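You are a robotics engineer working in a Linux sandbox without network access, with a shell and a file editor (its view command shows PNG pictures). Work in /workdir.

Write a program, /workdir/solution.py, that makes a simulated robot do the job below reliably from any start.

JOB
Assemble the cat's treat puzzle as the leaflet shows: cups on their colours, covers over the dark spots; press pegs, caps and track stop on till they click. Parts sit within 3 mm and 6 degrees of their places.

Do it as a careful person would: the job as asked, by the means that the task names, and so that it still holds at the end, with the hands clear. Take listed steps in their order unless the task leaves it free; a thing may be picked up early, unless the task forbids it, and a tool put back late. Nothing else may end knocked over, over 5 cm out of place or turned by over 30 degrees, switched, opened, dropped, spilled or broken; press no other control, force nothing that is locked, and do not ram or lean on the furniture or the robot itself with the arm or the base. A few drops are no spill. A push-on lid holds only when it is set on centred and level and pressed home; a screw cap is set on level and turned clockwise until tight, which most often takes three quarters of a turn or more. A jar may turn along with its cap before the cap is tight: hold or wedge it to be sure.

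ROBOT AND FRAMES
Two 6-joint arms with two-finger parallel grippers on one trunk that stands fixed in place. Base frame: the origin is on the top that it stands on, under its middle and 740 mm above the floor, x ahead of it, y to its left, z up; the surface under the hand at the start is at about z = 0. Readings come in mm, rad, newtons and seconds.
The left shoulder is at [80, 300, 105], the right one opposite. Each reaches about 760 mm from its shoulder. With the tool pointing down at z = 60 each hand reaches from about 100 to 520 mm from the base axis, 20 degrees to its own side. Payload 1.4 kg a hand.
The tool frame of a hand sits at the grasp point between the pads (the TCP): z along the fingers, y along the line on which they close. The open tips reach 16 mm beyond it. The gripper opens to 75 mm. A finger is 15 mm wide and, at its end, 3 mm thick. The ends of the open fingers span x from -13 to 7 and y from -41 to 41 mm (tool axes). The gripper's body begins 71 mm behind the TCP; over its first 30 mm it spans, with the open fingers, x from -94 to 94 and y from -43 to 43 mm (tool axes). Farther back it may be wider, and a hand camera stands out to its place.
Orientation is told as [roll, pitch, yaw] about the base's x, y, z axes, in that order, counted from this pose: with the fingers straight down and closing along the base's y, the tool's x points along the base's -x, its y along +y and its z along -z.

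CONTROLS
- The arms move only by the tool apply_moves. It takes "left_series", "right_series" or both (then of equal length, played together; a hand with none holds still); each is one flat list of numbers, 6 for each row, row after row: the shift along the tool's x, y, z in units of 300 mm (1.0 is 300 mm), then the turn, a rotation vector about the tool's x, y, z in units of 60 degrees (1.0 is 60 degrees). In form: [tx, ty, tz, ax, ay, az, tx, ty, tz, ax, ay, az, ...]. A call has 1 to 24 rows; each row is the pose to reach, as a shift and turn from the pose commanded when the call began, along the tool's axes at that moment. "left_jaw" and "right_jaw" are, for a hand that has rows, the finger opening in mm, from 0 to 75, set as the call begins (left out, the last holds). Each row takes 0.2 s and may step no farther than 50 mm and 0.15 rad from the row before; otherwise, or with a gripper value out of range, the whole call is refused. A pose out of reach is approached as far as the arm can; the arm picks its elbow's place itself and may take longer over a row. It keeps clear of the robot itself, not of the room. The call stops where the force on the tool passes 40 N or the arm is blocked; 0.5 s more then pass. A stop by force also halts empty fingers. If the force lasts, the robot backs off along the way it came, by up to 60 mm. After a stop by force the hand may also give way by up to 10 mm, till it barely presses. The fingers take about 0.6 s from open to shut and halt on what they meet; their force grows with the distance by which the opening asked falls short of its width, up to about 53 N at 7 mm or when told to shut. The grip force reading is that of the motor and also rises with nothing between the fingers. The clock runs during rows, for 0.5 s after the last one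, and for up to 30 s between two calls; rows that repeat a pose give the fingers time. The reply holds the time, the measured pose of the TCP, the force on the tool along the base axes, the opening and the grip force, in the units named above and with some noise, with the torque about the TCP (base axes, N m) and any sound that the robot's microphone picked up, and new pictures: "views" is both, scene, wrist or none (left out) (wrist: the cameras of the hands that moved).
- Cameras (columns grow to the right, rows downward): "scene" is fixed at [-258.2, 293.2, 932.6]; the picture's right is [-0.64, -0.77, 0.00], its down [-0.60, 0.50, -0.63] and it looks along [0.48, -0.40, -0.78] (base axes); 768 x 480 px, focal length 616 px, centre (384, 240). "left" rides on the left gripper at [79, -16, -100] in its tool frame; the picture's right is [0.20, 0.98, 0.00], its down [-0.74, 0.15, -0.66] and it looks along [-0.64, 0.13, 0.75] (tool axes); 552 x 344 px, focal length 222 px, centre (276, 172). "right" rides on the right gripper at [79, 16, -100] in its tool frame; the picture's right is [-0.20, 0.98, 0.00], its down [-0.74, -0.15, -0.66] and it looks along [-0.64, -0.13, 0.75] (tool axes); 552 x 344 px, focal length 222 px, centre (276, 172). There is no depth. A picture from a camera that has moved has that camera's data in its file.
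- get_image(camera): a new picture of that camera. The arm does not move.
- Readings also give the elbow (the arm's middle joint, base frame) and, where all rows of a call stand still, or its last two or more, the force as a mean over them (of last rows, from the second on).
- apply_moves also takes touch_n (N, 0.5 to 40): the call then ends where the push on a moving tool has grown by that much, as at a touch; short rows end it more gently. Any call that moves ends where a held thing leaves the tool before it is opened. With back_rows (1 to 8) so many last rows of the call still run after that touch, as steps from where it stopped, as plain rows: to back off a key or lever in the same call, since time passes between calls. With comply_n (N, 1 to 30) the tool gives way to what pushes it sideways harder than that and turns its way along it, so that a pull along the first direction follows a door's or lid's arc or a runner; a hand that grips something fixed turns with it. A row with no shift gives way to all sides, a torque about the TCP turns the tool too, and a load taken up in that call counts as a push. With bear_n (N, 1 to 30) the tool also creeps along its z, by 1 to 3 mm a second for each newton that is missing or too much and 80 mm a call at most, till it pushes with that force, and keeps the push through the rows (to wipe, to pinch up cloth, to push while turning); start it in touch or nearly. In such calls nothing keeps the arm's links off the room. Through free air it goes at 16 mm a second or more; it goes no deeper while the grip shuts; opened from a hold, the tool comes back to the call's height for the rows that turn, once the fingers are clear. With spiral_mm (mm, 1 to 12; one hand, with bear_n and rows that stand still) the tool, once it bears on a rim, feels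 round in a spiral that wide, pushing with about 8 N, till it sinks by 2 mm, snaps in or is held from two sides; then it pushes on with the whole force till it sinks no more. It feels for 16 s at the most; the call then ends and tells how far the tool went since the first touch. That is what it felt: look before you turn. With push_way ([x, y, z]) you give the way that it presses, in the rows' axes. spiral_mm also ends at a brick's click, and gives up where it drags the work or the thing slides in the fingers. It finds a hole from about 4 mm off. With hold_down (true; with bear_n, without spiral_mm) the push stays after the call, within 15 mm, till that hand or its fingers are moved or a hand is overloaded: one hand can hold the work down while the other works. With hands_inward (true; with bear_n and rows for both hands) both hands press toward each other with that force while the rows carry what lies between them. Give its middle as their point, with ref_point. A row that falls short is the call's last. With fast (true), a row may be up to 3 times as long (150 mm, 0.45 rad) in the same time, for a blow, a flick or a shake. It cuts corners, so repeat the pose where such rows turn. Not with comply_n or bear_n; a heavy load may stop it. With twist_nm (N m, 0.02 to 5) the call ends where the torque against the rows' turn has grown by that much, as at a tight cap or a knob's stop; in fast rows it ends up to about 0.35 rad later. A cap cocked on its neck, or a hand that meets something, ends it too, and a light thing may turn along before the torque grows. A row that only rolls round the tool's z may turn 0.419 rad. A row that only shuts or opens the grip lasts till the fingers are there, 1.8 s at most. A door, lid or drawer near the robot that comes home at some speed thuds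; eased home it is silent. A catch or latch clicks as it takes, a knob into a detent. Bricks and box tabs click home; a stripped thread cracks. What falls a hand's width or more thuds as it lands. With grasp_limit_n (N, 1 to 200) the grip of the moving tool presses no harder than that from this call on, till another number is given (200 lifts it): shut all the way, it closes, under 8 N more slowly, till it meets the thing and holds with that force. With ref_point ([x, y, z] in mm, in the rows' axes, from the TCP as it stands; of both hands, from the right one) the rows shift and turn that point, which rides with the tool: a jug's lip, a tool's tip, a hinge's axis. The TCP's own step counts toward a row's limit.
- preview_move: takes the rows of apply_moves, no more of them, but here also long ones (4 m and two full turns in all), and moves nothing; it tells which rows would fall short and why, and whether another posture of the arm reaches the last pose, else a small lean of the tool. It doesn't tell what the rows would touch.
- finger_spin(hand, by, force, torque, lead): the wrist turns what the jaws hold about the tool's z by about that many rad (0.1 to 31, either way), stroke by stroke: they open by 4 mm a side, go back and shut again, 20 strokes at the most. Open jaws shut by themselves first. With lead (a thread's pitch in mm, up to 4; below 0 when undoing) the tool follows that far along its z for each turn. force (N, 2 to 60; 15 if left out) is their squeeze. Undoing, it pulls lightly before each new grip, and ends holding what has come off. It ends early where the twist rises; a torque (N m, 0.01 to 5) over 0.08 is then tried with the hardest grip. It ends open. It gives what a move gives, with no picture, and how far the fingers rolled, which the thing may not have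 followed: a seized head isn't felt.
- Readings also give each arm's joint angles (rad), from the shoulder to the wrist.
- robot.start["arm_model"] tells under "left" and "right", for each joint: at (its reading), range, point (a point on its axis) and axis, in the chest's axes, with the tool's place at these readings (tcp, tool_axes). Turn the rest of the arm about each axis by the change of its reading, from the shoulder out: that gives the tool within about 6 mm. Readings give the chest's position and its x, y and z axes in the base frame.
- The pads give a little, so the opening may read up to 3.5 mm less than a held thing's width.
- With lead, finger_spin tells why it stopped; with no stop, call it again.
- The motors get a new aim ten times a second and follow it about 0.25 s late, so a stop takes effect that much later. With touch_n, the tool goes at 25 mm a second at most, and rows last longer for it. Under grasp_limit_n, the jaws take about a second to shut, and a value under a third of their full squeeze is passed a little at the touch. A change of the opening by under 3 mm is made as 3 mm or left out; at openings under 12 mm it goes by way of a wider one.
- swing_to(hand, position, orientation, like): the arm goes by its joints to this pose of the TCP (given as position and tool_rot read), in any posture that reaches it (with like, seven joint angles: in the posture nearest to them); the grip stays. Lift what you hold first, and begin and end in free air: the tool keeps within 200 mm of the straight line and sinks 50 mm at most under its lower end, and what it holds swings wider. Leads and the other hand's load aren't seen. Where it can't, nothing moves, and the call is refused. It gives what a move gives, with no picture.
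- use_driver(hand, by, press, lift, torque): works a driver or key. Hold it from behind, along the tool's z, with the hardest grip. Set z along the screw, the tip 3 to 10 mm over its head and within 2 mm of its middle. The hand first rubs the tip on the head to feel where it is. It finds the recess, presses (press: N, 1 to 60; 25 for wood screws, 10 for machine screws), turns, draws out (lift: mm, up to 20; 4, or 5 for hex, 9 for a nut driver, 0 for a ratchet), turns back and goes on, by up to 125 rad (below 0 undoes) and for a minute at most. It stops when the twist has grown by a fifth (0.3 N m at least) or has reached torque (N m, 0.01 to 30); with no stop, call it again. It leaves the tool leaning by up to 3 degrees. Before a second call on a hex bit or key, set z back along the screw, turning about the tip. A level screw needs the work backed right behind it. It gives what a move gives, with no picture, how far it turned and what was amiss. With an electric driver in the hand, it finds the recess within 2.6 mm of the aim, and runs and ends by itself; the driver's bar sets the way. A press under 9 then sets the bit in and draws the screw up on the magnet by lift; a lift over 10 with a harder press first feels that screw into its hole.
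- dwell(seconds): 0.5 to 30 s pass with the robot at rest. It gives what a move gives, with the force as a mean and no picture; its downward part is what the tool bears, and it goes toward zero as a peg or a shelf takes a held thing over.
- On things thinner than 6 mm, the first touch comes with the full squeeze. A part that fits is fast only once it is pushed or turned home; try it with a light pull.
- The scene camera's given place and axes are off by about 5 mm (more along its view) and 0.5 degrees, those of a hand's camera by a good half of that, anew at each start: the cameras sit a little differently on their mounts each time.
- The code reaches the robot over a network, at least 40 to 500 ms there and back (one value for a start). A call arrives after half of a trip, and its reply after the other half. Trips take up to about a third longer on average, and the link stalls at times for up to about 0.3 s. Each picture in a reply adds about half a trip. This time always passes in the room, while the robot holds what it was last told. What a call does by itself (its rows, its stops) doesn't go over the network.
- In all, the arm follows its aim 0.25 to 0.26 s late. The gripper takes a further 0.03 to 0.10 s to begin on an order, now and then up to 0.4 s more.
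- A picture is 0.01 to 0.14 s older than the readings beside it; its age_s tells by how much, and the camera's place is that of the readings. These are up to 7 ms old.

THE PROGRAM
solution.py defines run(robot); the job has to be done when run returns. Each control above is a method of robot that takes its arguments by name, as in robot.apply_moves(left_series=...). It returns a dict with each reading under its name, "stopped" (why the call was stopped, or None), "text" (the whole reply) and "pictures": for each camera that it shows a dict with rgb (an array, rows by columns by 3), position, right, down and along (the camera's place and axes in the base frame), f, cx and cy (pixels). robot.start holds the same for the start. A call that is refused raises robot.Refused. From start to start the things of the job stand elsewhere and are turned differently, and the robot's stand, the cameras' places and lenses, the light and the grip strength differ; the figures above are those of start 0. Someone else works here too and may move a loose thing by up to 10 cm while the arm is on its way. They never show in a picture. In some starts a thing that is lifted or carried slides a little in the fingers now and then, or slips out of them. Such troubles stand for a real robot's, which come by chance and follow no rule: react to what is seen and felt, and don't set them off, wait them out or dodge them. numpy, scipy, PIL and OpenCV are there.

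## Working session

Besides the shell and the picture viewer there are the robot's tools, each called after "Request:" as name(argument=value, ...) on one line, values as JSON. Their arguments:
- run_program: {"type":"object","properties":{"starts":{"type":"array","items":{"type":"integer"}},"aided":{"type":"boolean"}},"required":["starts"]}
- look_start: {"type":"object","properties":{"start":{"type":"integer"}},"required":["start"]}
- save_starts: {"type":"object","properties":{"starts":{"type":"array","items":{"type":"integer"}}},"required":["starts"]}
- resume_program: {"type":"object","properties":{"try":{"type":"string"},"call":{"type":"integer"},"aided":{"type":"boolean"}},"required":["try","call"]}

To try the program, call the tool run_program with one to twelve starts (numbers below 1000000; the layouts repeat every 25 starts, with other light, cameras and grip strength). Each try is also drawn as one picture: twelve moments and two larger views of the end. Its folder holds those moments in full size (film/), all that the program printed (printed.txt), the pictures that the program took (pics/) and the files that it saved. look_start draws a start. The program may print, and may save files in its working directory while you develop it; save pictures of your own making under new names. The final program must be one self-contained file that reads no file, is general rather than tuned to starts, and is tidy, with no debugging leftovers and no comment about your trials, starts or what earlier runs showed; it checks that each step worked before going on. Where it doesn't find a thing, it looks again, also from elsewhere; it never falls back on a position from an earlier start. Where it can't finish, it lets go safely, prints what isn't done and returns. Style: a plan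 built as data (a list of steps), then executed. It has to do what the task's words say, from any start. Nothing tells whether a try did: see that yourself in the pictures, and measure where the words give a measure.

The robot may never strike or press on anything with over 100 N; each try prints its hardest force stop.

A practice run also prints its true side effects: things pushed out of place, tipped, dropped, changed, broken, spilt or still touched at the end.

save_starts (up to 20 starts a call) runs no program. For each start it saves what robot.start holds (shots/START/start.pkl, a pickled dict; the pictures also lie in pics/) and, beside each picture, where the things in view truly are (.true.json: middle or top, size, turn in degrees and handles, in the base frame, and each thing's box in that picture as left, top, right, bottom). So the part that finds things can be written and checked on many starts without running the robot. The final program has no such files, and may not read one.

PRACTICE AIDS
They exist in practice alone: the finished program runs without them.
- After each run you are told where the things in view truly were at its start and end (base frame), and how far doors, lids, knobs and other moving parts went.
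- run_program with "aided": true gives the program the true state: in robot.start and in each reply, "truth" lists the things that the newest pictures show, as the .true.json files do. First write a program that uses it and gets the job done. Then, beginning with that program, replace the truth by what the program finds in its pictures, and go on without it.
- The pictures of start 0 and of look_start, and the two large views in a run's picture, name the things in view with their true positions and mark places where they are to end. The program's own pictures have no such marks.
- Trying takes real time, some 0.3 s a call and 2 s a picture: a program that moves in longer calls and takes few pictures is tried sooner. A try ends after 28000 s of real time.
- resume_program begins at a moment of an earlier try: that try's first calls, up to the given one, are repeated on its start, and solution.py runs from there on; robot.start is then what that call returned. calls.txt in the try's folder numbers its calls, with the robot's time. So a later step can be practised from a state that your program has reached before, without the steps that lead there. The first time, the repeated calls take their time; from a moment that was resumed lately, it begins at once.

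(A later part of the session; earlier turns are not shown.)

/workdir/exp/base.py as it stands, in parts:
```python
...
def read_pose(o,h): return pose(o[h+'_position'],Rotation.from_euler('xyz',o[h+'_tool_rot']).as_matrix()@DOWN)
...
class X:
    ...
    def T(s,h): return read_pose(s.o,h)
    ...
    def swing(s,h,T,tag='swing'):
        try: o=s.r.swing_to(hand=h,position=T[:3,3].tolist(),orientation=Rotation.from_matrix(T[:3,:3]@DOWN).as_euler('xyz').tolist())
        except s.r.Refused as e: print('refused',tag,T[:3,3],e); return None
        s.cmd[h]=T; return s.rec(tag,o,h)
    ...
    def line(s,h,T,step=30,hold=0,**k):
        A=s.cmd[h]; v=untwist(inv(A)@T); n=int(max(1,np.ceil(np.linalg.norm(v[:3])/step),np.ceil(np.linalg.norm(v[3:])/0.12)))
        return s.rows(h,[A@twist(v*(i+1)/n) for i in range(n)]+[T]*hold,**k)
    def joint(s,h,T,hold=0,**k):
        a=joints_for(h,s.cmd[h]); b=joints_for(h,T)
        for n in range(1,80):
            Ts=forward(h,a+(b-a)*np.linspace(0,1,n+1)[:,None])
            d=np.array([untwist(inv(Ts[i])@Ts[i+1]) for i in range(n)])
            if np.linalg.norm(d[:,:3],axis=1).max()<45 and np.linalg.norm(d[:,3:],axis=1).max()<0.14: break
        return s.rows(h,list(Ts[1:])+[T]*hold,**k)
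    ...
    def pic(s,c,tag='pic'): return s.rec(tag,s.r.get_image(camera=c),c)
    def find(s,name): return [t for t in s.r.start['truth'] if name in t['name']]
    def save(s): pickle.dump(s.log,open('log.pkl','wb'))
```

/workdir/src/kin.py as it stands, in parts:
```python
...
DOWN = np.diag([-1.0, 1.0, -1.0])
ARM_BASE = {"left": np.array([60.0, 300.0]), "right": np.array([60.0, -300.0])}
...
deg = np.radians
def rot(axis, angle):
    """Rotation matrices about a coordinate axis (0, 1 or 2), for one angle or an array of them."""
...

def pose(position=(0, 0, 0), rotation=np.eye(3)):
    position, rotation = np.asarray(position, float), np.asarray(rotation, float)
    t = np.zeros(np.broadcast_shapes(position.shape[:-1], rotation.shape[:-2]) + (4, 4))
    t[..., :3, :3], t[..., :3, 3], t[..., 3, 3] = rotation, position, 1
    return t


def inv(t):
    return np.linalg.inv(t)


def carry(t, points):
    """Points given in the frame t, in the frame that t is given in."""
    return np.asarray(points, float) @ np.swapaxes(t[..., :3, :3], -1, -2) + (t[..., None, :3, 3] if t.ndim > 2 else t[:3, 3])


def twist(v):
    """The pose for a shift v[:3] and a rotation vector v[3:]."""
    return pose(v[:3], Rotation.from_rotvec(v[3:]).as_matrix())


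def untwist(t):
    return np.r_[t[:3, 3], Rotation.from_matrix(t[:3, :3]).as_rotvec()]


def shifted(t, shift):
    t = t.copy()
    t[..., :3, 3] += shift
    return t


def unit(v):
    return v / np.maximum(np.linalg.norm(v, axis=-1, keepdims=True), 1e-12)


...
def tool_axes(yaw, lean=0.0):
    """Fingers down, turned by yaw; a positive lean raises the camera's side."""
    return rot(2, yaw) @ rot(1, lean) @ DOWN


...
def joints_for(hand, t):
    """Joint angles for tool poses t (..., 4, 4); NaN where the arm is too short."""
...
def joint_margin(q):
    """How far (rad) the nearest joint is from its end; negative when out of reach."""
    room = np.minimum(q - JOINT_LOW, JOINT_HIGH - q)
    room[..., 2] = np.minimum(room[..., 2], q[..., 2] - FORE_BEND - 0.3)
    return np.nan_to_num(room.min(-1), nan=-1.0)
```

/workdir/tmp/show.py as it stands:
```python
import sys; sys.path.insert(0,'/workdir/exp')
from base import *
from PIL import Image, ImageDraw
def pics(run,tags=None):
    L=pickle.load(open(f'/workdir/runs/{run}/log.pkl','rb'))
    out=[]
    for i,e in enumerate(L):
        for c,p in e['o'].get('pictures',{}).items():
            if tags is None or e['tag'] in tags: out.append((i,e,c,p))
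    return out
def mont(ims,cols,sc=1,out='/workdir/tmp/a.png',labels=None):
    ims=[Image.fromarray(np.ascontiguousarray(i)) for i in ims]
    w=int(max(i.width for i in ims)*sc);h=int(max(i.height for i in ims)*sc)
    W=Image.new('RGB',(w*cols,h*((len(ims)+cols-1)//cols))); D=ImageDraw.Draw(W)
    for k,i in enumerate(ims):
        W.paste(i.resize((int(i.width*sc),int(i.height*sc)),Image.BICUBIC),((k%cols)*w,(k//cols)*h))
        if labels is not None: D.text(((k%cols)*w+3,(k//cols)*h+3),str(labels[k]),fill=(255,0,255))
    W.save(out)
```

View /workdir/tmp/a.png

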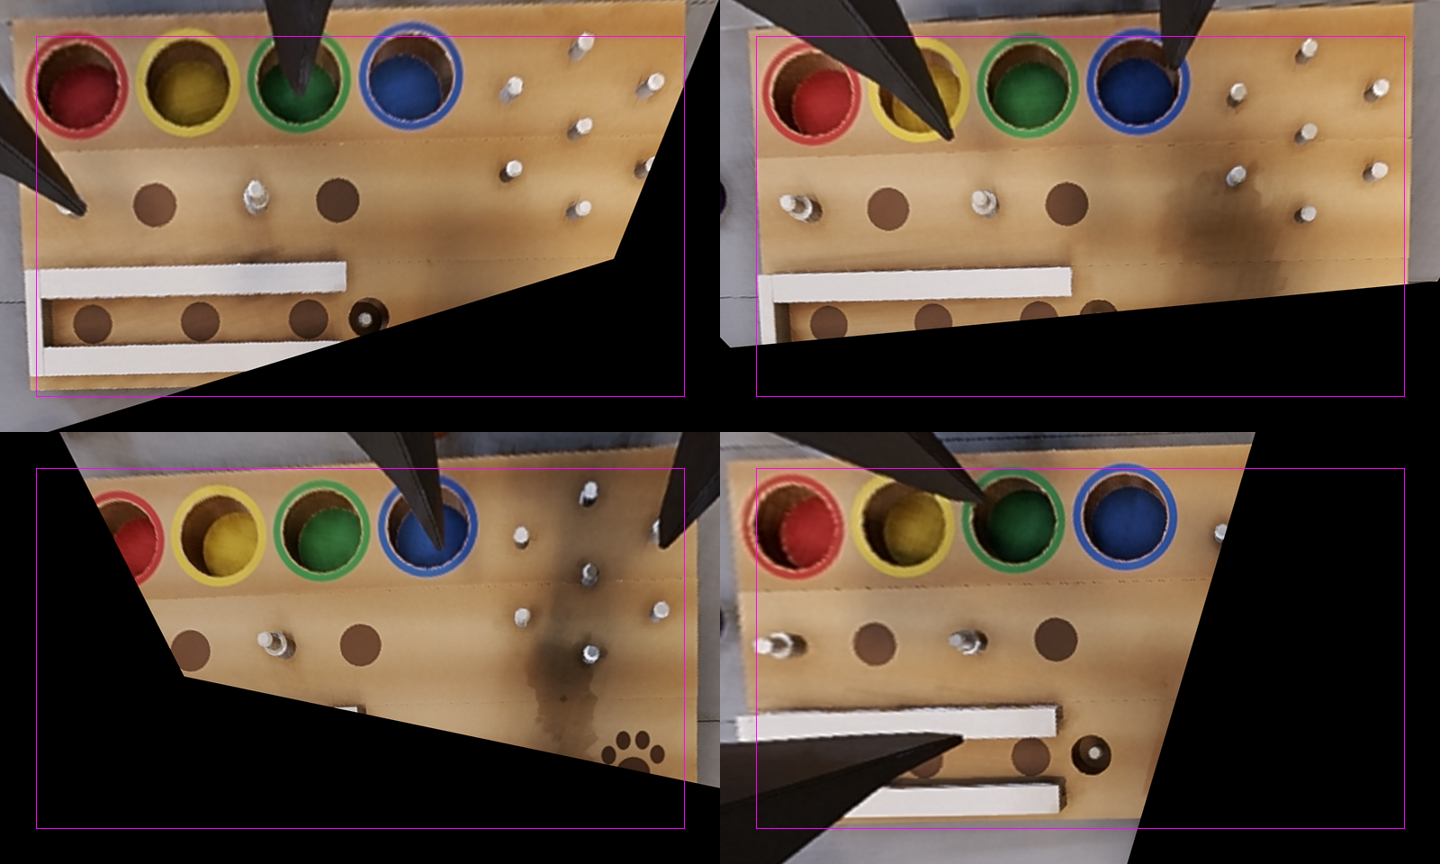

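```bash
cd /workdir/tmp && cat > col.py <<'EOF'
from show import *
import json,cv2
from collections import defaultdict
S=defaultdict(list)
for s in range(40):
    d=pickle.load(open(f'../shots/{s}/start.pkl','rb'))
    for c in ['scene','left','right']:
        p=d['pictures'][c]; im=p['rgb'].astype(np.float32)/255
        hsv=cv2.cvtColor(im,cv2.COLOR_RGB2HSV)
        for t in json.load(open(f'../shots/{s}/pics/000_{c}.true.json'))['things']:
            if 'box' not in t: continue
            l,tp,r,b=t['box']; l=max(l,0);tp=max(tp,0); x=hsv[tp:b,l:r].reshape(-1,3)
            if len(x)<60: continue
            n=t['name']
            if 'cap' in n or 'stop' in n:
                ring=hsv[max(tp-8,0):b+8,max(l-8,0):r+8].reshape(-1,3); 
                y=x[np.argsort(x[:,2])]; y=y[-len(y)//4:] if 'cap' in n else y[:len(y)//3]
                S[n,c!='scene'].append([*np.median(y,0),np.median(y[:,2])/np.median(ring[:,2])]); 
                S['table',c!='scene'].append([*np.median(ring,0),1]);continue
            if 'board' in n: y=x[(x[:,1]>0.3)&(x[:,0]>15)&(x[:,0]<55)&(x[:,2]>.3)]
            else: y=x[(x[:,1]>0.45)&(x[:,2]>0.12)]
            if len(y)<0.3*len(x): continue
            y=y.copy(); y[y[:,0]>330,0]-=360
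            S[n,c!='scene'].append([*np.median(y,0),1])
for k in sorted(S):
    a=np.array(S[k]); q=np.percentile(a,[2,50,98],axis=0); print(k,len(a),'H',q[:,0].round(0),'S',q[:,1],'V',q[:,2],'rel',q[:,3] if 'cap' in k[0] or 'stop' in k[0] else '')
EOF
python3 col.py; python3 -c "
from show import *
P=pics('006_start0',['jaw'])
mont([p['rgb'][110:,40:512] for i,e,c,p in P if e['last'][c+'_opening']>70 or 25<e['last'][c+'_opening']<35 or e['last'][c+'_opening']<3],2,1.6)
print([(i,c,e['last'][c+'_opening']) for i,e,c,p in P])
"
```

```text
('blue treat cup', False) 33 H [219. 222. 224.] S [0.61 0.74 0.83] V [0.22 0.34 0.52] rel 
('blue treat cup', True) 12 H [220. 221. 223.] S [0.64 0.71 0.82] V [0.25 0.37 0.55] rel 
('green treat cup', False) 29 H [114. 128. 141.] S [0.56 0.62 0.73] V [0.16 0.25 0.35] rel 
('green treat cup', True) 16 H [119. 128. 143.] S [0.5  0.57 0.63] V [0.17 0.24 0.57] rel 
('orange peg', False) 126 H [17. 22. 27.] S [0.6  0.73 0.81] V [0.36 0.67 0.83] rel 
('orange peg', True) 60 H [17. 21. 26.] S [0.68 0.78 0.85] V [0.32 0.67 0.86] rel 
('pivot cap', False) 64 H [  0. 190. 249.] S [0.   0.03 0.1 ] V [0.78 0.94 1.  ] rel [1.25 1.47 2.36]
('pivot cap', True) 36 H [ 16. 200. 259.] S [0.01 0.04 0.12] V [0.56 0.9  0.99] rel [1.15 1.55 1.78]
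('puzzle board', False) 33 H [29. 33. 36.] S [0.41 0.46 0.51] V [0.61 0.75 0.86] rel 
('puzzle board', True) 47 H [30. 33. 36.] S [0.4  0.47 0.53] V [0.54 0.73 0.86] rel 
('red treat cup', False) 39 H [-2.  0.  3.] S [0.73 0.79 0.92] V [0.25 0.36 0.49] rel 
('red treat cup', True) 17 H [-1.  0.  3.] S [0.73 0.77 0.83] V [0.29 0.39 0.44] rel 
('swivel cover', False) 52 H [252. 266. 279.] S [0.52 0.58 0.66] V [0.37 0.57 0.7 ] rel 
('swivel cover', True) 40 H [256. 267. 274.] S [0.54 0.59 0.66] V [0.38 0.56 0.77] rel 
('table', False) 101 H [ 19. 220. 310.] S [0.03 0.1  0.25] V [0.27 0.57 0.78] rel 
('table', True) 63 H [ 19. 219. 264.] S [0.04 0.1  0.22] V [0.25 0.51 0.65] rel 
('teal slider', False) 103 H [169. 175. 190.] S [0.54 0.7  0.79] V [0.24 0.36 0.47] rel 
('teal slider', True) 57 H [170. 178. 189.] S [0.61 0.76 0.8 ] V [0.27 0.37 0.48] rel 
('track stop', False) 37 H [ 15.  30. 270.] S [0.12 0.19 0.45] V [0.03 0.07 0.15] rel [0.08 0.16 0.45]
('track stop', True) 27 H [ 20.  45. 246.] S [0.1  0.19 0.35] V [0.03 0.08 0.12] rel [0.12 0.23 0.41]
('yellow treat cup', False) 37 H [34. 40. 50.] S [0.7  0.79 0.88] V [0.31 0.49 0.67] rel 
('yellow treat cup', True) 21 H [35. 43. 48.] S [0.73 0.78 0.87] V [0.29 0.51 0.6 ] rel 
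[(132, 'left', 75.2), (133, 'right', 75.2), (134, 'left', 60.0), (135, 'right', 60.0), (136, 'left', 44.8), (137, 'right', 44.8), (138, 'left', 30.0), (139, 'right', 30.0), (140, 'left', 15.2), (141, 'right', 15.2), (142, 'left', 0.0), (143, 'right', 0.0)]
```

View /workdir/tmp/a.png

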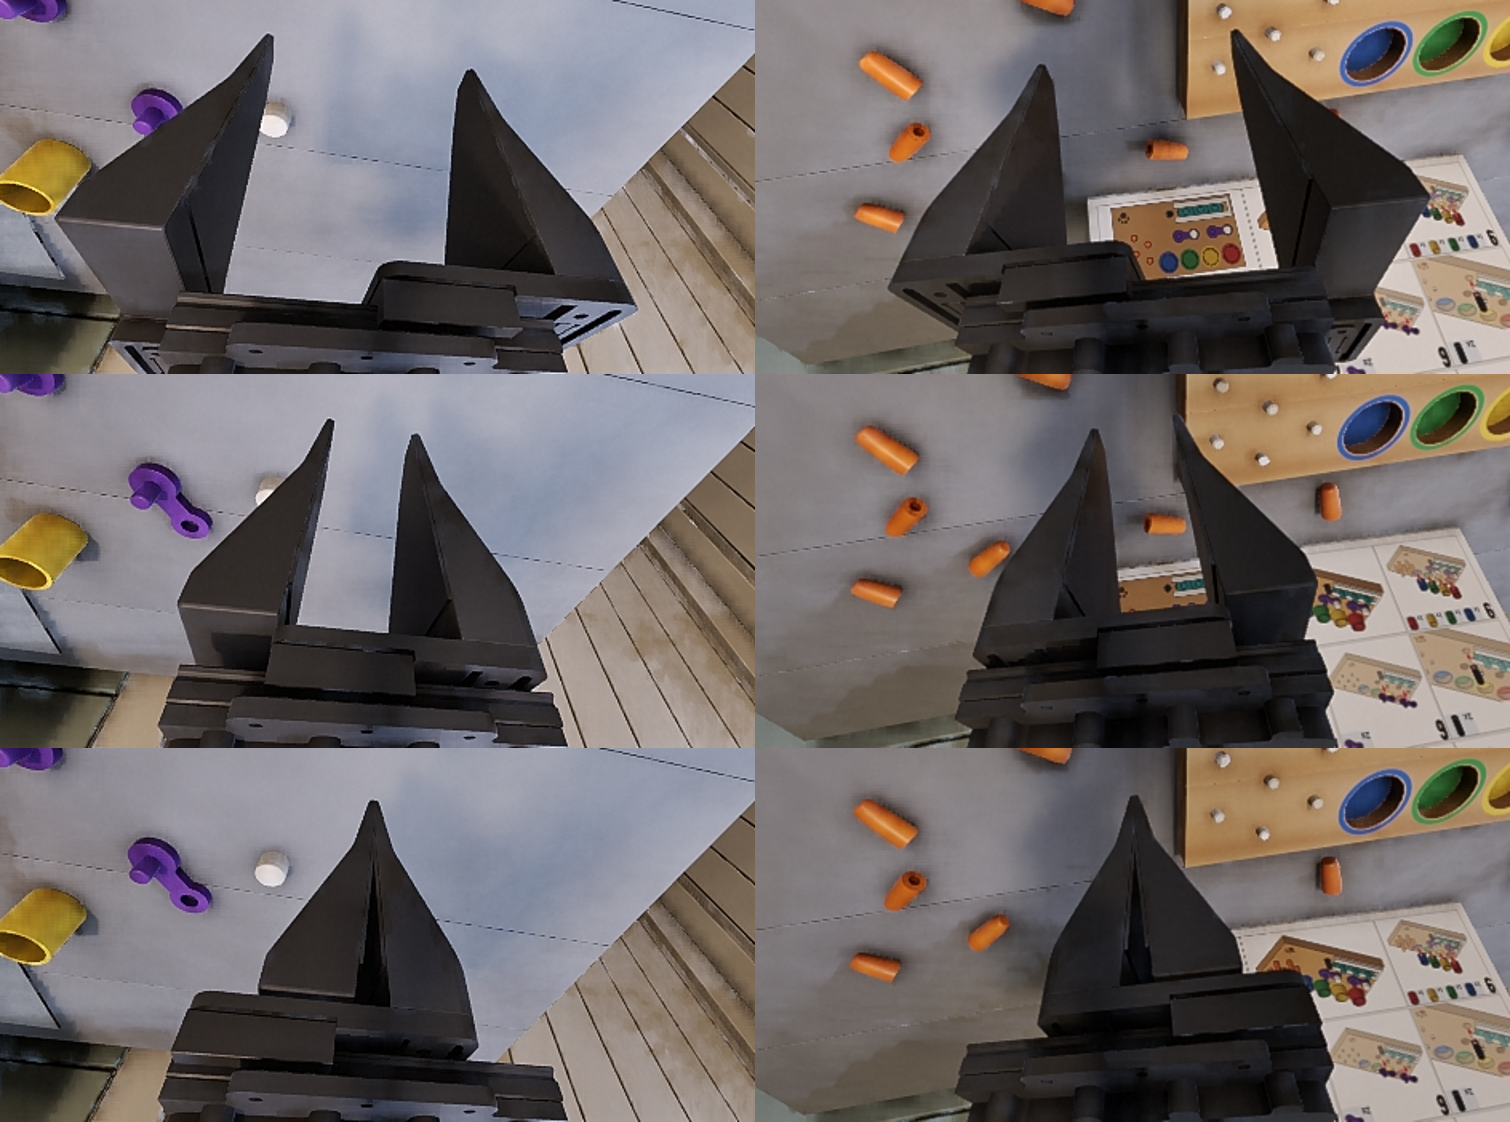

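```bash
cd /workdir
cat > src/see.py <<'EOF'
import cv2
from kin import *

# ---------------------------------------------------------------- pictures and outline fitting
HUES = {  # hue, half width of the hue band, least saturation
    "red": (0, 10, 0.42), "orange": (21, 8, 0.56), "yellow": (46, 12, 0.55), "green": (128, 26, 0.33),
    "teal": (177, 18, 0.36), "blue": (222, 14, 0.46), "purple": (267, 22, 0.33), "wood": (33, 12, 0.24)}


def ramp(x, low, high):
    return np.clip((x - low) / (high - low), 0, 1)


def hsv_of(rgb):
    return cv2.cvtColor(np.ascontiguousarray(rgb, np.float32).reshape(-1, 1, 3), cv2.COLOR_RGB2HSV).reshape(rgb.shape)


def likeness(hsv, colour):
    """From 0 to 1: how much these pixels look like the named colour."""
    hue, sat, val = np.moveaxis(hsv, -1, 0)
    if colour == "white":
        return ramp(sat, 0.34, 0.2) * ramp(val, 0.2, 0.35)
    if colour == "black":
        return ramp(val, 0.36, 0.22) * ramp(sat * val, 0.11, 0.06)
    if colour == "brown":
        return ramp(val, 0.72, 0.55) * ramp(np.abs((hue - 22 + 180) % 360 - 180), 35, 20) * ramp(sat, 0.1, 0.2)
    centre, width, least = HUES[colour]
    off = np.abs((hue - centre + 180) % 360 - 180)
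    return ramp(off, width + 4, width - 1) * ramp(sat, least - 0.07, least + 0.05) * ramp(val, 0.03, 0.07)


class Picture:
    """One picture with its lens data; `place` is the camera's pose in the base frame as it is read."""

    def __init__(self, shot):
        self.rgb = shot["rgb"].astype(np.float32) / 255
        self.soft = cv2.GaussianBlur(self.rgb, (0, 0), 0.6)
        self.hsv = hsv_of(self.soft)
        self.f, self.centre = shot["f"], np.array([shot["cx"], shot["cy"]]) - 0.5
        axes = Rotation.from_matrix(np.c_[shot["right"], shot["down"], shot["along"]]).as_matrix()
        self.place = pose(shot["position"], axes)
        self.height, self.width = self.rgb.shape[:2]
        self.hidden = np.zeros((self.height, self.width), np.uint8)

    def project(self, points):
        return points[..., :2] / np.maximum(points[..., 2:], 8.0) * self.f + self.centre

    def rays(self, pixels):
        pixels = np.asarray(pixels, float)
        return np.concatenate([(pixels - self.centre) / self.f, np.ones(pixels.shape[:-1] + (1,))], -1)

    def inside(self, pixels, margin=0):
        return ((pixels >= margin) & (pixels <= np.array([self.width, self.height]) - 1 - margin)).all(-1)

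    def at(self, image, pixels):
        p = np.round(pixels).astype(int)
        return image[np.clip(p[..., 1], 0, self.height - 1), np.clip(p[..., 0], 0, self.width - 1)]

    def sample(self, pixels):
        p = pixels.astype(np.float32)
        return cv2.remap(self.soft, p[..., 0], p[..., 1], cv2.INTER_LINEAR, borderMode=cv2.BORDER_REPLICATE)

    def hull(self, points):
        """Indices and pixels of the outline of a convex body given in the camera's frame."""
        pixels = self.project(points)
        order = cv2.convexHull(pixels.astype(np.float32), returnPoints=False)[:, 0]
        return order, pixels[order]

    def cover(self, bodies):
        """How many of these convex bodies (camera frame) cover each pixel."""
        count = np.zeros((self.height, self.width), np.uint8)
        for points in bodies:
            if points[:, 2].min() > 8:
                corners = self.hull(points)[1]
                if (corners.max(0) >= 0).all() and (corners.min(0) < (self.width, self.height)).all():
                    count += cv2.fillConvexPoly(np.zeros_like(count), np.round(corners * 8).astype(np.int32), 1, shift=3)
        return count


class Shape:
    """A convex body or a flat mark of one colour, with the colour that surrounds it if that is known."""

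    def __init__(self, points, colour, around=None, solid=True, weight=1.0, hole=False):
        self.points, self.colour, self.around = np.asarray(points, float), colour, around
        self.solid, self.weight, self.hole = solid, weight, hole


def lathe(profile, centre=(0, 0), sides=28):
    """Corners of a round body from (radius, z) pairs."""
    a = np.arange(sides) * 2 * np.pi / sides
    grow = 2 / (1 + np.cos(np.pi / sides))
    return np.array([(centre[0] + grow * r * np.cos(t), centre[1] + grow * r * np.sin(t), z) for r, z in profile for t in a])


def block(xs, ys, zs):
    return np.array([(x, y, z) for x in xs for y in ys for z in zs], float)


def outline(picture, shapes, t, hidden, spacing=2.5):
    """Visible outline samples of the shapes at the pose t: points in their frame, image normals, shape numbers."""
    bodies = [carry(t, s.points) for s in shapes]
    count = picture.cover([b for b, s in zip(bodies, shapes) if s.solid])
    points, normals, owners = [np.zeros((0, 3))], [np.zeros((0, 2))], [np.zeros(0, int)]
    for n, (shape, body) in enumerate(zip(shapes, bodies)):
        if shape.weight == 0 or body[:, 2].max() < 20:
            continue
        order, corners = picture.hull(body)
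        if len(order) < 3:
            continue
        step = np.roll(corners, -1, 0) - corners
        length = np.maximum(np.linalg.norm(step, axis=1), 1e-6)
        ends = np.cumsum(length)
        along = np.linspace(0, ends[-1], int(np.clip(ends[-1] / spacing, 8, 260)), endpoint=False)
        k = np.searchsorted(ends, along, side="right")
        a, b = order[k], order[(k + 1) % len(order)]
        part = 1 - (ends[k] - along) / length[k]
        part = part * body[a, 2] / np.maximum(part * body[a, 2] + (1 - part) * body[b, 2], 1e-6)
        p = shape.points[a] + part[:, None] * (shape.points[b] - shape.points[a])
        normal = np.c_[step[k, 1], -step[k, 0]] / length[k, None]
        pixels = picture.project(carry(t, p))
        keep = picture.inside(pixels, 3) & (np.minimum(body[a, 2], body[b, 2]) > 12) & (picture.at(hidden, pixels) == 0)
        if shape.hole:
            keep &= picture.at(picture.cover([carry(t, shape.hole)]), pixels - 0.5 * normal) > 0
            normal = -normal
        else:
            keep &= picture.at(count, pixels + 2.2 * normal) == 0
            if not shape.solid:
                keep &= picture.at(count, pixels - 2.0 * normal) == 0
        points.append(p[keep])
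        normals.append(normal[keep])
        owners.append(np.full(keep.sum(), n))
    return np.concatenate(points), np.concatenate(normals), np.concatenate(owners)


def edge_scores(picture, shapes, pixels, normals, owners, reach):
    """For steps of half a pixel along each normal: how well an edge of the expected colours fits there."""
    steps = np.arange(-2 * reach - 4, 2 * reach + 5) / 2
    rgb = picture.sample(pixels[:, None] + steps[:, None] * normals[:, None])
    hsv = hsv_of(rgb)
    slope = np.linalg.norm(rgb[:, 5:-3] - rgb[:, 3:-5], axis=-1) / (0.25 + (hsv[:, :-8, 2] + hsv[:, 8:, 2]) / 2)
    fits = np.zeros(slope.shape, np.float32)
    kinds = [(s.colour, s.around) for s in shapes]
    for colour, around in set(kinds):
        rows = np.array([k == (colour, around) for k in kinds])[owners]
        inner, outer = hsv[rows, :-8], hsv[rows, 8:]
        like = likeness(hsv[rows], colour)
        if colour in ("brown", "black"):
            fit = like[:, :-8] * ramp(inner[..., 2] / (outer[..., 2] + 1e-3), 0.85, 0.68)
        elif colour == "white" and around is None:
            lighter = np.maximum(ramp(inner[..., 2] - outer[..., 2], 0.0, 0.06), ramp(outer[..., 1] - inner[..., 1], 0.1, 0.2))
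            fit = like[:, :-8] * np.maximum(lighter, 0.3)
        else:
            fit = like[:, :-8] * (1 - 0.9 * like[:, 8:])
        fits[rows] = fit * (likeness(outer, around) if around else 1)
    return steps[4:-4], slope, fits


def find_edges(picture, shapes, pixels, normals, owners, reach):
    """The offset along each normal to its best edge, and how good that edge is."""
    steps, slope, fits = edge_scores(picture, shapes, pixels, normals, owners, reach)
    peak = np.zeros(slope.shape, bool)
    peak[:, 1:-1] = (slope[:, 1:-1] >= slope[:, :-2]) & (slope[:, 1:-1] > slope[:, 2:])
    quality = np.sqrt(ramp(slope, 0.015, 0.25)) * fits * peak
    best = np.clip((quality * (1 - 0.45 * (steps / reach) ** 2)).argmax(1), 1, len(steps) - 2)
    rows = np.arange(len(best))
    before, here, after = slope[rows, best - 1], slope[rows, best], slope[rows, best + 1]
    fine = np.clip(0.5 * (before - after) / np.minimum(before - 2 * here + after, -1e-6), -0.5, 0.5)
    return steps[best] + fine / 2, quality[rows, best]


class Fit:
    """A fitted pose in the camera's frame, its covariance (own frame), and how much of the outline bears it out."""

    def __init__(self, t, cov, agree, seen):
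        self.t, self.cov, self.agree, self.seen = t, cov, agree, seen
        self.share = agree / max(seen, 1)


def fit_outline(picture, shapes, guess, spread, reaches=(6, 4, 2.5, 2), start=None, hidden=None, noise=1.2):
    """Move the shapes onto their edges. `spread` is the guess's covariance, or its six standard deviations."""
    hidden = picture.hidden if hidden is None else hidden
    spread = np.asarray(spread, float)
    prior = np.linalg.inv(spread) if spread.ndim == 2 else np.diag(spread ** -2.0)
    t, info, agree, seen = (guess if start is None else start), prior, 0, 0
    weights = np.array([s.weight for s in shapes])
    for reach in reaches:
        points, normals, owners = outline(picture, shapes, t, hidden)
        seen = len(points)
        if seen < 6:
            return Fit(t, np.linalg.inv(prior), 0, seen)
        pixels = picture.project(carry(t, points))
        offsets, quality = find_edges(picture, shapes, pixels, normals, owners, reach)
        edges = pixels + offsets[:, None] * normals
        for width in (reach, reach / 2, max(reach / 4, 0.5)):
            seen_at = carry(t, points)
            miss = ((edges - picture.project(seen_at)) * normals).sum(1)
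            pull = np.c_[normals, -(normals * seen_at[:, :2]).sum(1) / seen_at[:, 2]] * (picture.f / seen_at[:, 2:]) @ t[:3, :3]
            jacobian = np.c_[pull, np.cross(points, pull)]
            w = weights[owners] * ramp(quality, 0.05, 0.6) / (1 + (miss / width) ** 2) ** 2 / noise ** 2
            info = prior + jacobian.T @ (w[:, None] * jacobian)
            t = t @ twist(np.linalg.solve(info, jacobian.T @ (w * miss) - prior @ untwist(inv(guess) @ t)))
        agree = int(((np.abs(miss) < 1.1) & (quality > 0.15)).sum())
    return Fit(t, np.linalg.inv(info), agree, seen)
EOF
sed -i 's/keep &= picture.at(picture.cover(\[carry(t, shape.hole)\])/keep \&= picture.at(picture.cover([carry(t, shape.hole)])/; s/        if shape.hole:/        if shape.hole is not None:/; s/weight=1.0, hole=False/weight=1.0, hole=None/' src/see.py
cd tmp && cat > tri.py <<'EOF'
from show import *
from see import *
P={i:(e,p) for i,e,c,p in pics('006_start0',['jaw'])}
def tri(obs,sgn):
    A=[];b=[]
    for i,(x,y) in obs:
        e,p=P[i]; h=e['h']; pic=Picture(p); C=inv(read_pose(e['last'],h))@pic.place
        d=unit(C[:3,:3]@pic.rays(np.array([x/1.6+40,y/1.6+110])-0.5)); o=C[:3,3]-np.array([0,sgn*e['last'][h+'_opening']/2,0])
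        M=np.eye(3)-np.outer(d,d); A.append(M); b.append(M@o)
    return np.linalg.lstsq(np.vstack(A),np.concatenate(b),rcond=None)[0]
print('tipA',tri([(132,(269,35)),(138,(331,46)),(142,(371,53))],-1))
print('tipB',tri([(132,(470,70)),(138,(415,61)),(142,(376,53))],1))
print('outerA',tri([(132,(57,216)),(138,(178,229)),(142,(258,237))],-1))
print('innerA',tri([(132,(165,228)),(138,(278,236)),(142,(355,244))],-1))
print('R tipA',tri([(133,(1043-755,65)),(139,(1095-755,55)),(143,(1132-755,48))],-1))
print('R tipB',tri([(133,(1235-755,31)),(139,(1176-755,42)),(143,(1137-755,48))],1))
print('R outer',tri([(133,(1428-755,197)),(139,(1315-755,210)),(143,(1240-755,218))],1))
EOF
python3 tri.py
```

```text
tipA [ 5.64 -3.67 11.45]
tipB [ 4.97 -1.53 12.58]
outerA [  6.08 -26.5  -63.81]
innerA [  7.17  -6.69 -64.05]
R tipA [ 3.45  0.63 19.16]
R tipB [ 4.1   2.95 17.72]
R outer [  5.26  25.59 -58.65]
```

```bash
cd /workdir/tmp && cat > ba.py <<'EOF'
from show import *
from see import *
from scipy.optimize import least_squares
PAR=dict(wu0=-150,wdu=60,wv=65,wr=28,su0=-110,su1=-10,sv=0,sr=12,tu0=-145,tu1=-85,tu2=-25,tv=-62,tr=11,hu=7.5,hr=10.8,pu0=-154,pu1=-54,pv=0,pr=7,ph=12,qr=4,qh=23,
  nu=120,nv=32,nR=44,nr=4,nh=11,ri=13,ro=29,rh=11,re=-6,rs=-172,rb=-178,H=24,W=100.,eo=29,eh=11)
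def model(p):
    S=[]
    for k,c in enumerate(['red','yellow','green','blue']): S.append(Shape(lathe([(p['wr'],0)],(p['wu0']+k*p['wdu'],p['wv']),48),c,'wood',False))
    for k in '01': S.append(Shape(lathe([(p['sr'],0)],(p['su'+k],p['sv'])),'brown','wood',False))
    for k in '012': S.append(Shape(lathe([(p['tr'],0)],(p['tu'+k],p['tv'])),'brown','wood',False))
    S.append(Shape(lathe([(p['hr'],0)],(p['hu'],p['tv'])),'brown','wood',False))
    for k in '01':
        S.append(Shape(lathe([(p['pr'],0),(p['pr'],p['ph'])],(p['pu'+k],p['pv'])),'white','wood'))
        S.append(Shape(lathe([(p['qr'],p['ph']),(p['qr'],p['qh']-1),(p['qr']-1,p['qh'])],(p['pu'+k],p['pv'])),'white','wood'))
    for k in range(7):
        a=np.pi/6+k*np.pi/3; R=p['nR']*(k<6)
        S.append(Shape(lathe([(p['nr'],0),(p['nr'],p['nh']-1),(p['nr']-1,p['nh'])],(p['nu']+R*np.cos(a),p['nv']+R*np.sin(a))),'white','wood'))
    for s in (-1,1):
        S.append(Shape(block((p['rs'],p['re']),(p['tv']+s*p['ri'],p['tv']+s*p['ro']),(p['rh']-3,p['rh'])),'white','wood'))
        S.append(Shape(block((p['rs'],p['re']),(p['tv']+s*(p['ri']+9),p['tv']+s*p['ro']),(0,p['rh']-3)),'white','wood'))
    S.append(Shape(block((p['rb'],p['rs']),(p['tv']-p['eo'],p['tv']+p['eo']),(0,p['eh'])),'white','wood'))
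    S.append(Shape(block((-180,180),(-p['W'],p['W']),(-p['H'],0)),'wood',None,False))
    return S
def fingers(op):
    out=[]
    for s in (-1,1):
        out.append(np.array([(x,s*(op/2+y),z) for x,y,z in [(6,0,16),(6,3,16),(-3,0,16),(-3,3,16),(7,0,-62),(7,27,-62),(-70,0,-66),(-70,27,-66)]]))
    out.append(block((-8,-94),(-60,60),(-62,-110)))
    return out
def coarse(pic,S,t,R=22):
    pts,n,o=outline(pic,S,t,pic.hidden); px=pic.project(carry(t,pts))
    steps,slope,fits=edge_scores(pic,S,px,n,o,R); q=cv2.GaussianBlur((np.sqrt(ramp(slope,0.015,0.25))*fits).astype(np.float32),(13,1),3)
    g=np.arange(-R,R+1,1.5); best=(-1,)
    for a in (-.04,-.02,0,.02,.04):
      for sc in (-.04,0,.04):
        c=px-px.mean(0); d0=(n*(a*np.c_[-c[:,1],c[:,0]]+sc*c)).sum(1)
        D=np.stack(np.meshgrid(g,g),-1).reshape(-1,2); k=np.clip(np.round((D@n.T+d0+R)*2).astype(int),0,4*R)
        v=q[np.arange(len(n)),k].sum(1); i=v.argmax()
        if v[i]>best[0]: best=(v[i],D[i]+a*np.c_[-c[:,1],c[:,0]]+sc*c)
    K=np.array([[pic.f,0,pic.centre[0]],[0,pic.f,pic.centre[1]],[0,0,1]])
    ok,r,tt=cv2.solvePnP(pts,px+best[1],K,None,cv2.Rodrigues(t[:3,:3])[0],t[:3,3:].copy(),True)
    return pose(tt[:,0],cv2.Rodrigues(r)[0])
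def draw(pic,S,t,sc=2):
    im=cv2.resize((pic.rgb*255).astype(np.uint8),None,fx=sc,fy=sc,interpolation=cv2.INTER_CUBIC)
    pts,n,o=outline(pic,S,t,pic.hidden); 
    for p in pic.project(carry(t,pts)): cv2.circle(im,tuple(np.round((p+.5)*sc-.5).astype(int)),0,(255,0,255),-1)
    return im
if __name__=='__main__':
    V=[]; B=pose((325,-200,24),rot(2,-np.pi/2)); p=dict(PAR); S=model(p)
    for i,e,c,sh in pics('006_start0',['board']):
        pic=Picture(sh); C=inv(pic.place)@read_pose(e['last'],c)
        pic.hidden=cv2.dilate(pic.cover([carry(C,f) for f in fingers(75)]),np.ones((13,13),np.uint8))
        g=inv(pic.place)@B; t=coarse(pic,S,g); F=fit_outline(pic,S,g,[20,20,20,.1,.1,.1],(8,6,4,3,2),start=t); V.append([pic,F.t,i]); print(i,F.agree,F.seen,end=' | ')
    keys=list(p); p0=np.array([p[k] for k in keys],float); x=p0.copy()
    for it in range(7):
        S=model(dict(zip(keys,x))); obs=[]
        for pic,t,_ in V:
            pts,n,o=outline(pic,S,t,pic.hidden); px=pic.project(carry(t,pts)); off,q=find_edges(pic,S,px,n,o,4 if it<3 else 2); k=q>0.3
            obs.append((px[k]+off[k,None]*n[k],n[k],o[k]))
        def res(z):
            S=model(dict(zip(keys,z[:len(keys)]))); out=[]
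            for j,((pic,t,_),(e,n,o)) in enumerate(zip(V,obs)):
                tt=t@twist(z[len(keys)+2+6*j:][:6]*[1,1,1,.01,.01,.01]); r=np.zeros(len(e))
                u=(e-pic.centre)/pic.f; e2=pic.centre+pic.f*u*(1+z[len(keys)]*.01*(u**2).sum(1,keepdims=True)+z[len(keys)+1]*.01)
                for s in np.unique(o):
                    m=o==s; r[m]=(e2[m]*n[m]).sum(1)-(pic.project(carry(tt,S[s].points))@n[m].T).max(0)
                out.append(r)
            return np.r_[np.concatenate(out),(z[:len(keys)]-p0)*.05]
        z=np.r_[x,0,0,np.zeros(6*len(V))]
        r0=res(z); J=np.array([(res(z+0.01*d)-r0)/0.01 for d in np.eye(len(z))]).T
        for k in range(6):
            w=1/(1+(res(z)/0.5)**2); z=z-np.linalg.solve(J.T@(w[:,None]*J)+1e-3*np.eye(len(z)),J.T@(w*res(z)))
        x=z[:len(keys)]
        for j,v in enumerate(V): v[1]=v[1]@twist(z[len(keys)+2+6*j:][:6]*[1,1,1,.01,.01,.01])
    print('\nmed',np.median(np.abs(res(z))),'k1,df %',z[len(keys):len(keys)+2]); print({k:round(float(v),1) for k,v in zip(keys,x)})
    S=model(dict(zip(keys,x)))
    L={i:e for i,e,c,sh in pics('006_start0',['board'])}
    for pic,t,i in V:
        Tr=read_pose(L[i]['last'],'right'); true=B@inv(t)@inv(pic.place)@Tr; d=untwist(inv(Tr)@true); print(i,joints_for('right',Tr),d[:3],np.degrees(d[3:]))
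    mont([draw(V[k][0],S,V[k][1])[:500,150:950] for k in (6,8)],2)
EOF
time python3 ba.py
```

```text
4 747 1043 | 7 512 898 | 10 407 527 | 13 437 651 | 16 361 536 | 19 247 383 | 22 241 512 | 25 122 145 | 28 432 672 | 31 515 754 | 34 598 977 | 37 447 856 | 40 427 555 | 43 702 1063 | 46 276 584 | 
med 0.18939539940336658 k1,df % [-0.  -0.1]
{'wu0': -146.1, 'wdu': 60.0, 'wv': 64.4, 'wr': 27.9, 'su0': -106.0, 'su1': -6.0, 'sv': 0.3, 'sr': 11.8, 'tu0': -143.1, 'tu1': -83.0, 'tu2': -22.9, 'tv': -63.7, 'tr': 10.9, 'hu': 10.5, 'hr': 11.1, 'pu0': -150.2, 'pu1': -50.2, 'pv': 0.3, 'pr': 6.4, 'ph': 7.7, 'qr': 3.9, 'qh': 16.2, 'nu': 121.9, 'nv': 32.2, 'nR': 42.0, 'nr': 3.9, 'nh': 7.8, 'ri': 13.0, 'ro': 28.2, 'rh': 10.3, 're': -3.9, 'rs': -166.2, 'rb': -178.0, 'H': 29.3, 'W': 99.8, 'eo': 28.3, 'eh': 9.4}
4 [0.6  0.29 1.46 1.39 0.01 0.1 ] [ 4.61 -6.86  2.36] [-1.66  2.16  1.27]
7 [0.35 0.28 1.51 1.36 0.   0.05] [ 3.22 -3.58  1.82] [-2.    2.21  1.18]
10 [ 0.01  0.21  1.64  1.3  -0.    0.01] [1.73 0.35 1.64] [-2.4   2.11  1.11]
13 [ 0.51  0.17  1.63  1.36  0.01 -0.98] [ 7.2  -1.71  4.63] [-2.89 -0.32  1.68]
16 [ 0.17  0.09  1.7   1.36 -0.    1.36] [ 2.37 -0.1   1.69] [2.04 2.15 1.04]
19 [-0.1  -0.06  2.09  0.7   0.03 -0.09] [6.48 1.11 4.97] [-2.61  2.1   1.17]
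22 [ 0.06  0.23  1.77  1.13  0.   -1.13] [ 3.52 -0.77  3.97] [-3.35 -0.99  1.52]
25 [-0.23  0.26  1.72  1.14 -0.    0.95] [5.62 1.24 0.59] [-0.1   2.97  0.92]
28 [ 0.39 -0.2   2.16  1.05  0.27 -1.15] [ 8.8  -0.61  2.77] [-2.65 -0.76  1.92]
31 [ 0.63 -0.03  2.06  1.1   0.01 -0.94] [ 8.8  -0.94  4.56] [-3.01 -0.13  1.4 ]
34 [ 0.83  0.17  1.82  1.14  0.01 -0.74] [12.05 -3.    4.64] [-2.94  0.61  1.3 ]
37 [ 0.59  0.18  1.78  0.96 -0.01  0.07] [ 7.39 -6.29  3.54] [-1.69  2.53  0.83]
40 [ 0.43  0.33  1.59  1.01 -0.01  0.03] [ 6.6  -5.26  3.39] [-1.74  2.29  0.99]
43 [ 0.51  0.13  1.87  1.13 -0.01  0.51] [ 1.5  -6.41  0.34] [-0.49  2.7   1.25]
46 [ 0.08 -0.23  2.26  1.06  0.58 -1.47] [ 5.48 -1.59  1.62] [-1.9  -2.01  2.12]
real	0m53.458s
user	0m59.517s
sys	0m2.319s
```

View /workdir/tmp/a.png

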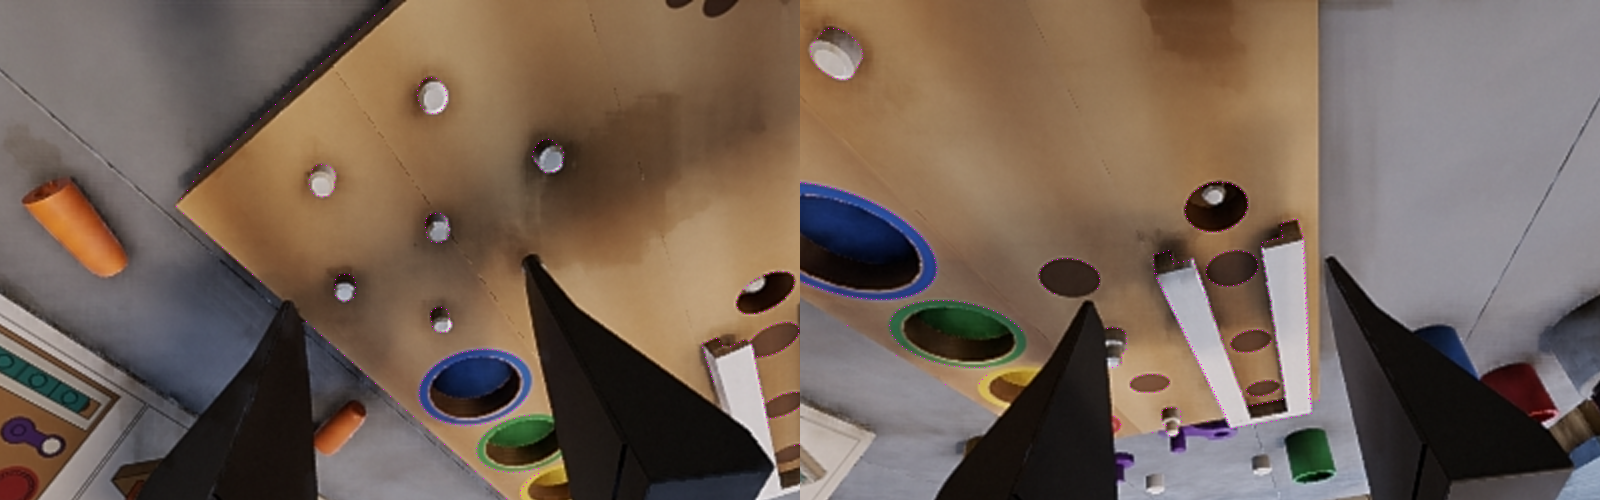

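```bash
cd /workdir
cat > solution.py <<'EOF'
import sys; sys.path.insert(0,'/workdir/exp')
from base import *
def run(robot):
    t0=time.time()
    x=X(robot)
    for h in ('left','right'): x.swing(h,shifted(pose(x.T(h)[:3,3],DOWN),[-30,0,20]))
    y=x.find('board')[0]['centre'][1]
    if y<-100:
        x.joint('right',pose((280,-100,110),DOWN),jaw=20)
        for P,yaw,lean in [((290,70,190),-1.57,-0.9),((330,50,230),-1.57,-0.8),((350,60,130),-1.57,-1.0)]:
            x.joint('left',pose(P,tool_axes(yaw,lean)),hold=1,views='wrist',tag='side')
        x.joint('right',pose((280,-100,110),tool_axes(1.57)),jaw=20)
        x.joint('left',pose((290,70,190),tool_axes(-1.57,-0.9)),hold=1,views='wrist',tag='side')
        x.joint('left',pose((330,400,120),tool_axes(0,0)),jaw=18)
        for lean in [0,-30,-40,-50,-60,30,40,50,60]:
            T=pose((350,450,75),tool_axes(1.5 if lean else 0.3,deg(lean)))
            if joint_margin(joints_for('left',T))<0.02: print('no',lean); continue
            x.joint('left',T); o=x.line('left',shifted(T,[0,0,-90]),touch_n=6,step=10,tag='touch',views='scene' if abs(lean)==50 else 'none')
            print(lean,o['left_position'],np.degrees(o['left_tool_rot']),o['left_ft_force'])
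            x.swing('left',T)
    h='right' if y<-100 else 'left'
    B=pose(x.find('board')[0]['centre'],rot(2,deg(x.find('board')[0]['yaw'])))
    rng=np.random.default_rng(0)
    T=pose(carry(B,[-20,0,60]),DOWN); x.joint(h,shifted(T,[0,0,30]),jaw=75); x.line(h,T,hold=1,views='wrist',tag='step')
    for ax in range(3):
        for d in [1]*2+[2]*3+[-2]*7+[2]*4:
            x.line(h,shifted(x.cmd[h],np.eye(3)[ax]*d),hold=1,views='wrist',tag='step')
    n=0
    while n<40:
        P=carry(B,[rng.uniform(-150,130),rng.uniform(-70,70),7]); d=P[:2]-ARM_BASE[h]; R=tool_axes(np.arctan2(d[1],d[0])+rng.uniform(-1.8,1.8),rng.uniform(-0.5,0.3))
        T=pose(P-R@[0,0,rng.uniform(60,120)],R)
        if joint_margin(joints_for(h,T))<0.05: continue
        x.joint(h,T,hold=1,views='wrist',tag='cal'); n+=1
    x.save(); print('real',time.time()-t0)
EOF
```

```text
(no output)
```

Request:
run_program(starts=[25,11], aided=true)

```text
start 25: the program ran to its end; ended at 244 s after 119 calls; force stops 0; side effects: none; picture: runs/007_start25/film.png
truly, at the start (base frame, mm): puzzle board middle [325.0, -200.0, 23.0], turned -90.0 degrees; red treat cup middle [58.0, 75.0, 22.0], turned 88.0 degrees; yellow treat cup middle [503.0, 11.0, 22.0], turned -72.0 degrees; green treat cup middle [233.0, 141.0, 22.0], turned 90.0 degrees; blue treat cup middle [144.0, -18.0, 22.0], turned 26.0 degrees; teal slider middle [238.0, -711.0, 16.0], turned 152.0 degrees; teal slider middle [170.0, -337.0, 16.0], turned 128.0 degrees; teal slider middle [63.0, -487.0, 16.0], turned 159.0 degrees; swivel cover middle [443.0, 115.0, 13.0], turned -150.0 degrees; swivel cover middle [328.0, 57.0, 13.0], turned -36.0 degrees; track stop middle [172.0, -427.0, 10.0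], turned -31.0 degrees; pivot cap middle [413.0, 192.0, 9.0], turned -30.0 degrees; pivot cap middle [286.0, 191.0, 9.0], turned -172.0 degrees; orange peg middle [485.0, -554.0, 8.0], turned 124.0 degrees; orange peg middle [506.0, -664.0, 8.0], turned -130.0 degrees; orange peg middle [321.0, -471.0, 8.0], turned 57.0 degrees
truly, at the end (base frame, mm): puzzle board middle [325.0, -200.0, 23.0], turned -90.0 degrees; red treat cup middle [58.0, 75.0, 22.0], turned 88.0 degrees; yellow treat cup middle [503.0, 11.0, 22.0], turned -72.0 degrees; green treat cup middle [233.0, 141.0, 22.0], turned 90.0 degrees; blue treat cup middle [144.0, -18.0, 22.0], turned 26.0 degrees; teal slider middle [238.0, -711.0, 16.0], turned 152.0 degrees; teal slider middle [170.0, -337.0, 16.0], turned 128.0 degrees; teal slider middle [63.0, -487.0, 16.0], turned 159.0 degrees; swivel cover middle [328.0, 57.0, 13.0], turned -36.0 degrees; track stop middle [172.0, -427.0, 10.0], turned -31.0 degrees; pivot cap middle [413.0, 192.0, 9.0], turned -30.0 degrees; pivot cap middle [286.0, 191.0, 9.0], turned -172.0 degrees; orange peg middle [485.0, -554.0, 8.0], turned 124.0 degrees; orange peg middle [506.0, -664.0, 8.0], turned -130.0 degrees; orange peg middle [477.0, -392.0, 8.0], turned 68.0 degrees; orange peg middle [321.0, -471.0, 8.0], turned 57.0 degrees
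stopped touch stopped in row 8 (left hand): the force on the tool changed by as much as was asked; the commanded pose now lies on the row's line, as far along as the tool got
0 [350.5, 449.0, 16.2] [-0.29 -0.29 16.9 ] [-1.1, -1.9, 1.8]
stopped touch stopped in row 8 (left hand): the force on the tool changed by as much as was asked; the commanded pose now lies on the row's line, as far along as the tool got
-30 [350.8, 449.9, 22.5] [ -0.57 -29.62  85.89] [-1.3, 0.8, -0.1]
stopped touch stopped in row 7 (left hand): the force on the tool changed by as much as was asked; the commanded pose now lies on the row's line, as far along as the tool got
-40 [350.8, 449.7, 23.6] [ -0.69 -39.71  86.29] [-0.1, 0.8, 0.5]
stopped touch stopped in row 7 (left hand): the force on the tool changed by as much as was asked; the commanded pose now lies on the row's line, as far along as the tool got
-50 [350.8, 451.0, 24.0] [ -0.17 -50.02  85.89] [0.4, -0.8, 0.7]
stopped touch stopped in row 6 (left hand): the force on the tool changed by as much as was asked; the commanded pose now lies on the row's line, as far along as the tool got
-60 [352.2, 449.6, 34.3] [ -0.92 -59.42  86.4 ] [-0.6, -0.2, 1.5]
no 30
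no 40
no 50
no 60
real 172.8302047252655

start 11: the program ran to its end; ended at 213 s after 97 calls; force stops 0; side effects: none; picture: runs/007_start11/film.png
truly, at the start (base frame, mm): puzzle board middle [325.0, 200.0, 23.0], turned -90.0 degrees; yellow treat cup middle [449.0, 454.0, 22.0], turned 130.0 degrees; green treat cup middle [143.0, 187.0, 22.0], turned 111.0 degrees; blue treat cup middle [343.0, 512.0, 22.0], turned 75.0 degrees; teal slider middle [517.0, -26.0, 16.0], turned -20.0 degrees; teal slider middle [270.0, -264.0, 16.0], turned -76.0 degrees; teal slider middle [131.0, -109.0, 16.0], turned -8.0 degrees; swivel cover middle [101.0, 580.0, 13.0], turned 76.0 degrees; track stop middle [354.0, -60.0, 10.0], turned 115.0 degrees; pivot cap middle [191.0, 347.0, 9.0], turned -87.0 degrees; pivot cap middle [378.0, 579.0, 9.0], turned -136.0 degrees; orange peg middle [111.0, 39.0, 8.0], turned 87.0 degrees; orange peg middle [136.0, 122.0, 8.0], turned 90.0 degrees; orange peg middle [228.0, -26.0, 8.0], turned -119.0 degrees; orange peg middle [168.0, -176.0, 8.0], turned 137.0 degrees; orange peg middle [482.0, 249.0, 8.0], turned -48.0 degrees
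truly, at the end (base frame, mm): puzzle board middle [325.0, 200.0, 23.0], turned -90.0 degrees; yellow treat cup middle [449.0, 454.0, 22.0], turned 130.0 degrees; green treat cup middle [143.0, 187.0, 22.0], turned 111.0 degrees; blue treat cup middle [343.0, 512.0, 22.0], turned 75.0 degrees; teal slider middle [517.0, -26.0, 16.0], turned -20.0 degrees; teal slider middle [270.0, -264.0, 16.0], turned -76.0 degrees; teal slider middle [131.0, -109.0, 16.0], turned -8.0 degrees; swivel cover middle [101.0, 580.0, 13.0], turned 76.0 degrees; track stop middle [354.0, -60.0, 10.0], turned 115.0 degrees; pivot cap middle [191.0, 347.0, 9.0], turned -87.0 degrees; orange peg middle [111.0, 39.0, 8.0], turned 87.0 degrees; orange peg middle [136.0, 122.0, 8.0], turned 90.0 degrees; orange peg middle [228.0, -26.0, 8.0], turned -119.0 degrees; orange peg middle [168.0, -176.0, 8.0], turned 137.0 degrees; orange peg middle [482.0, 249.0, 8.0], turned -48.0 degrees; orange peg middle [184.0, 116.0, 8.0], turned -91.0 degrees
real 158.3735511302948
```

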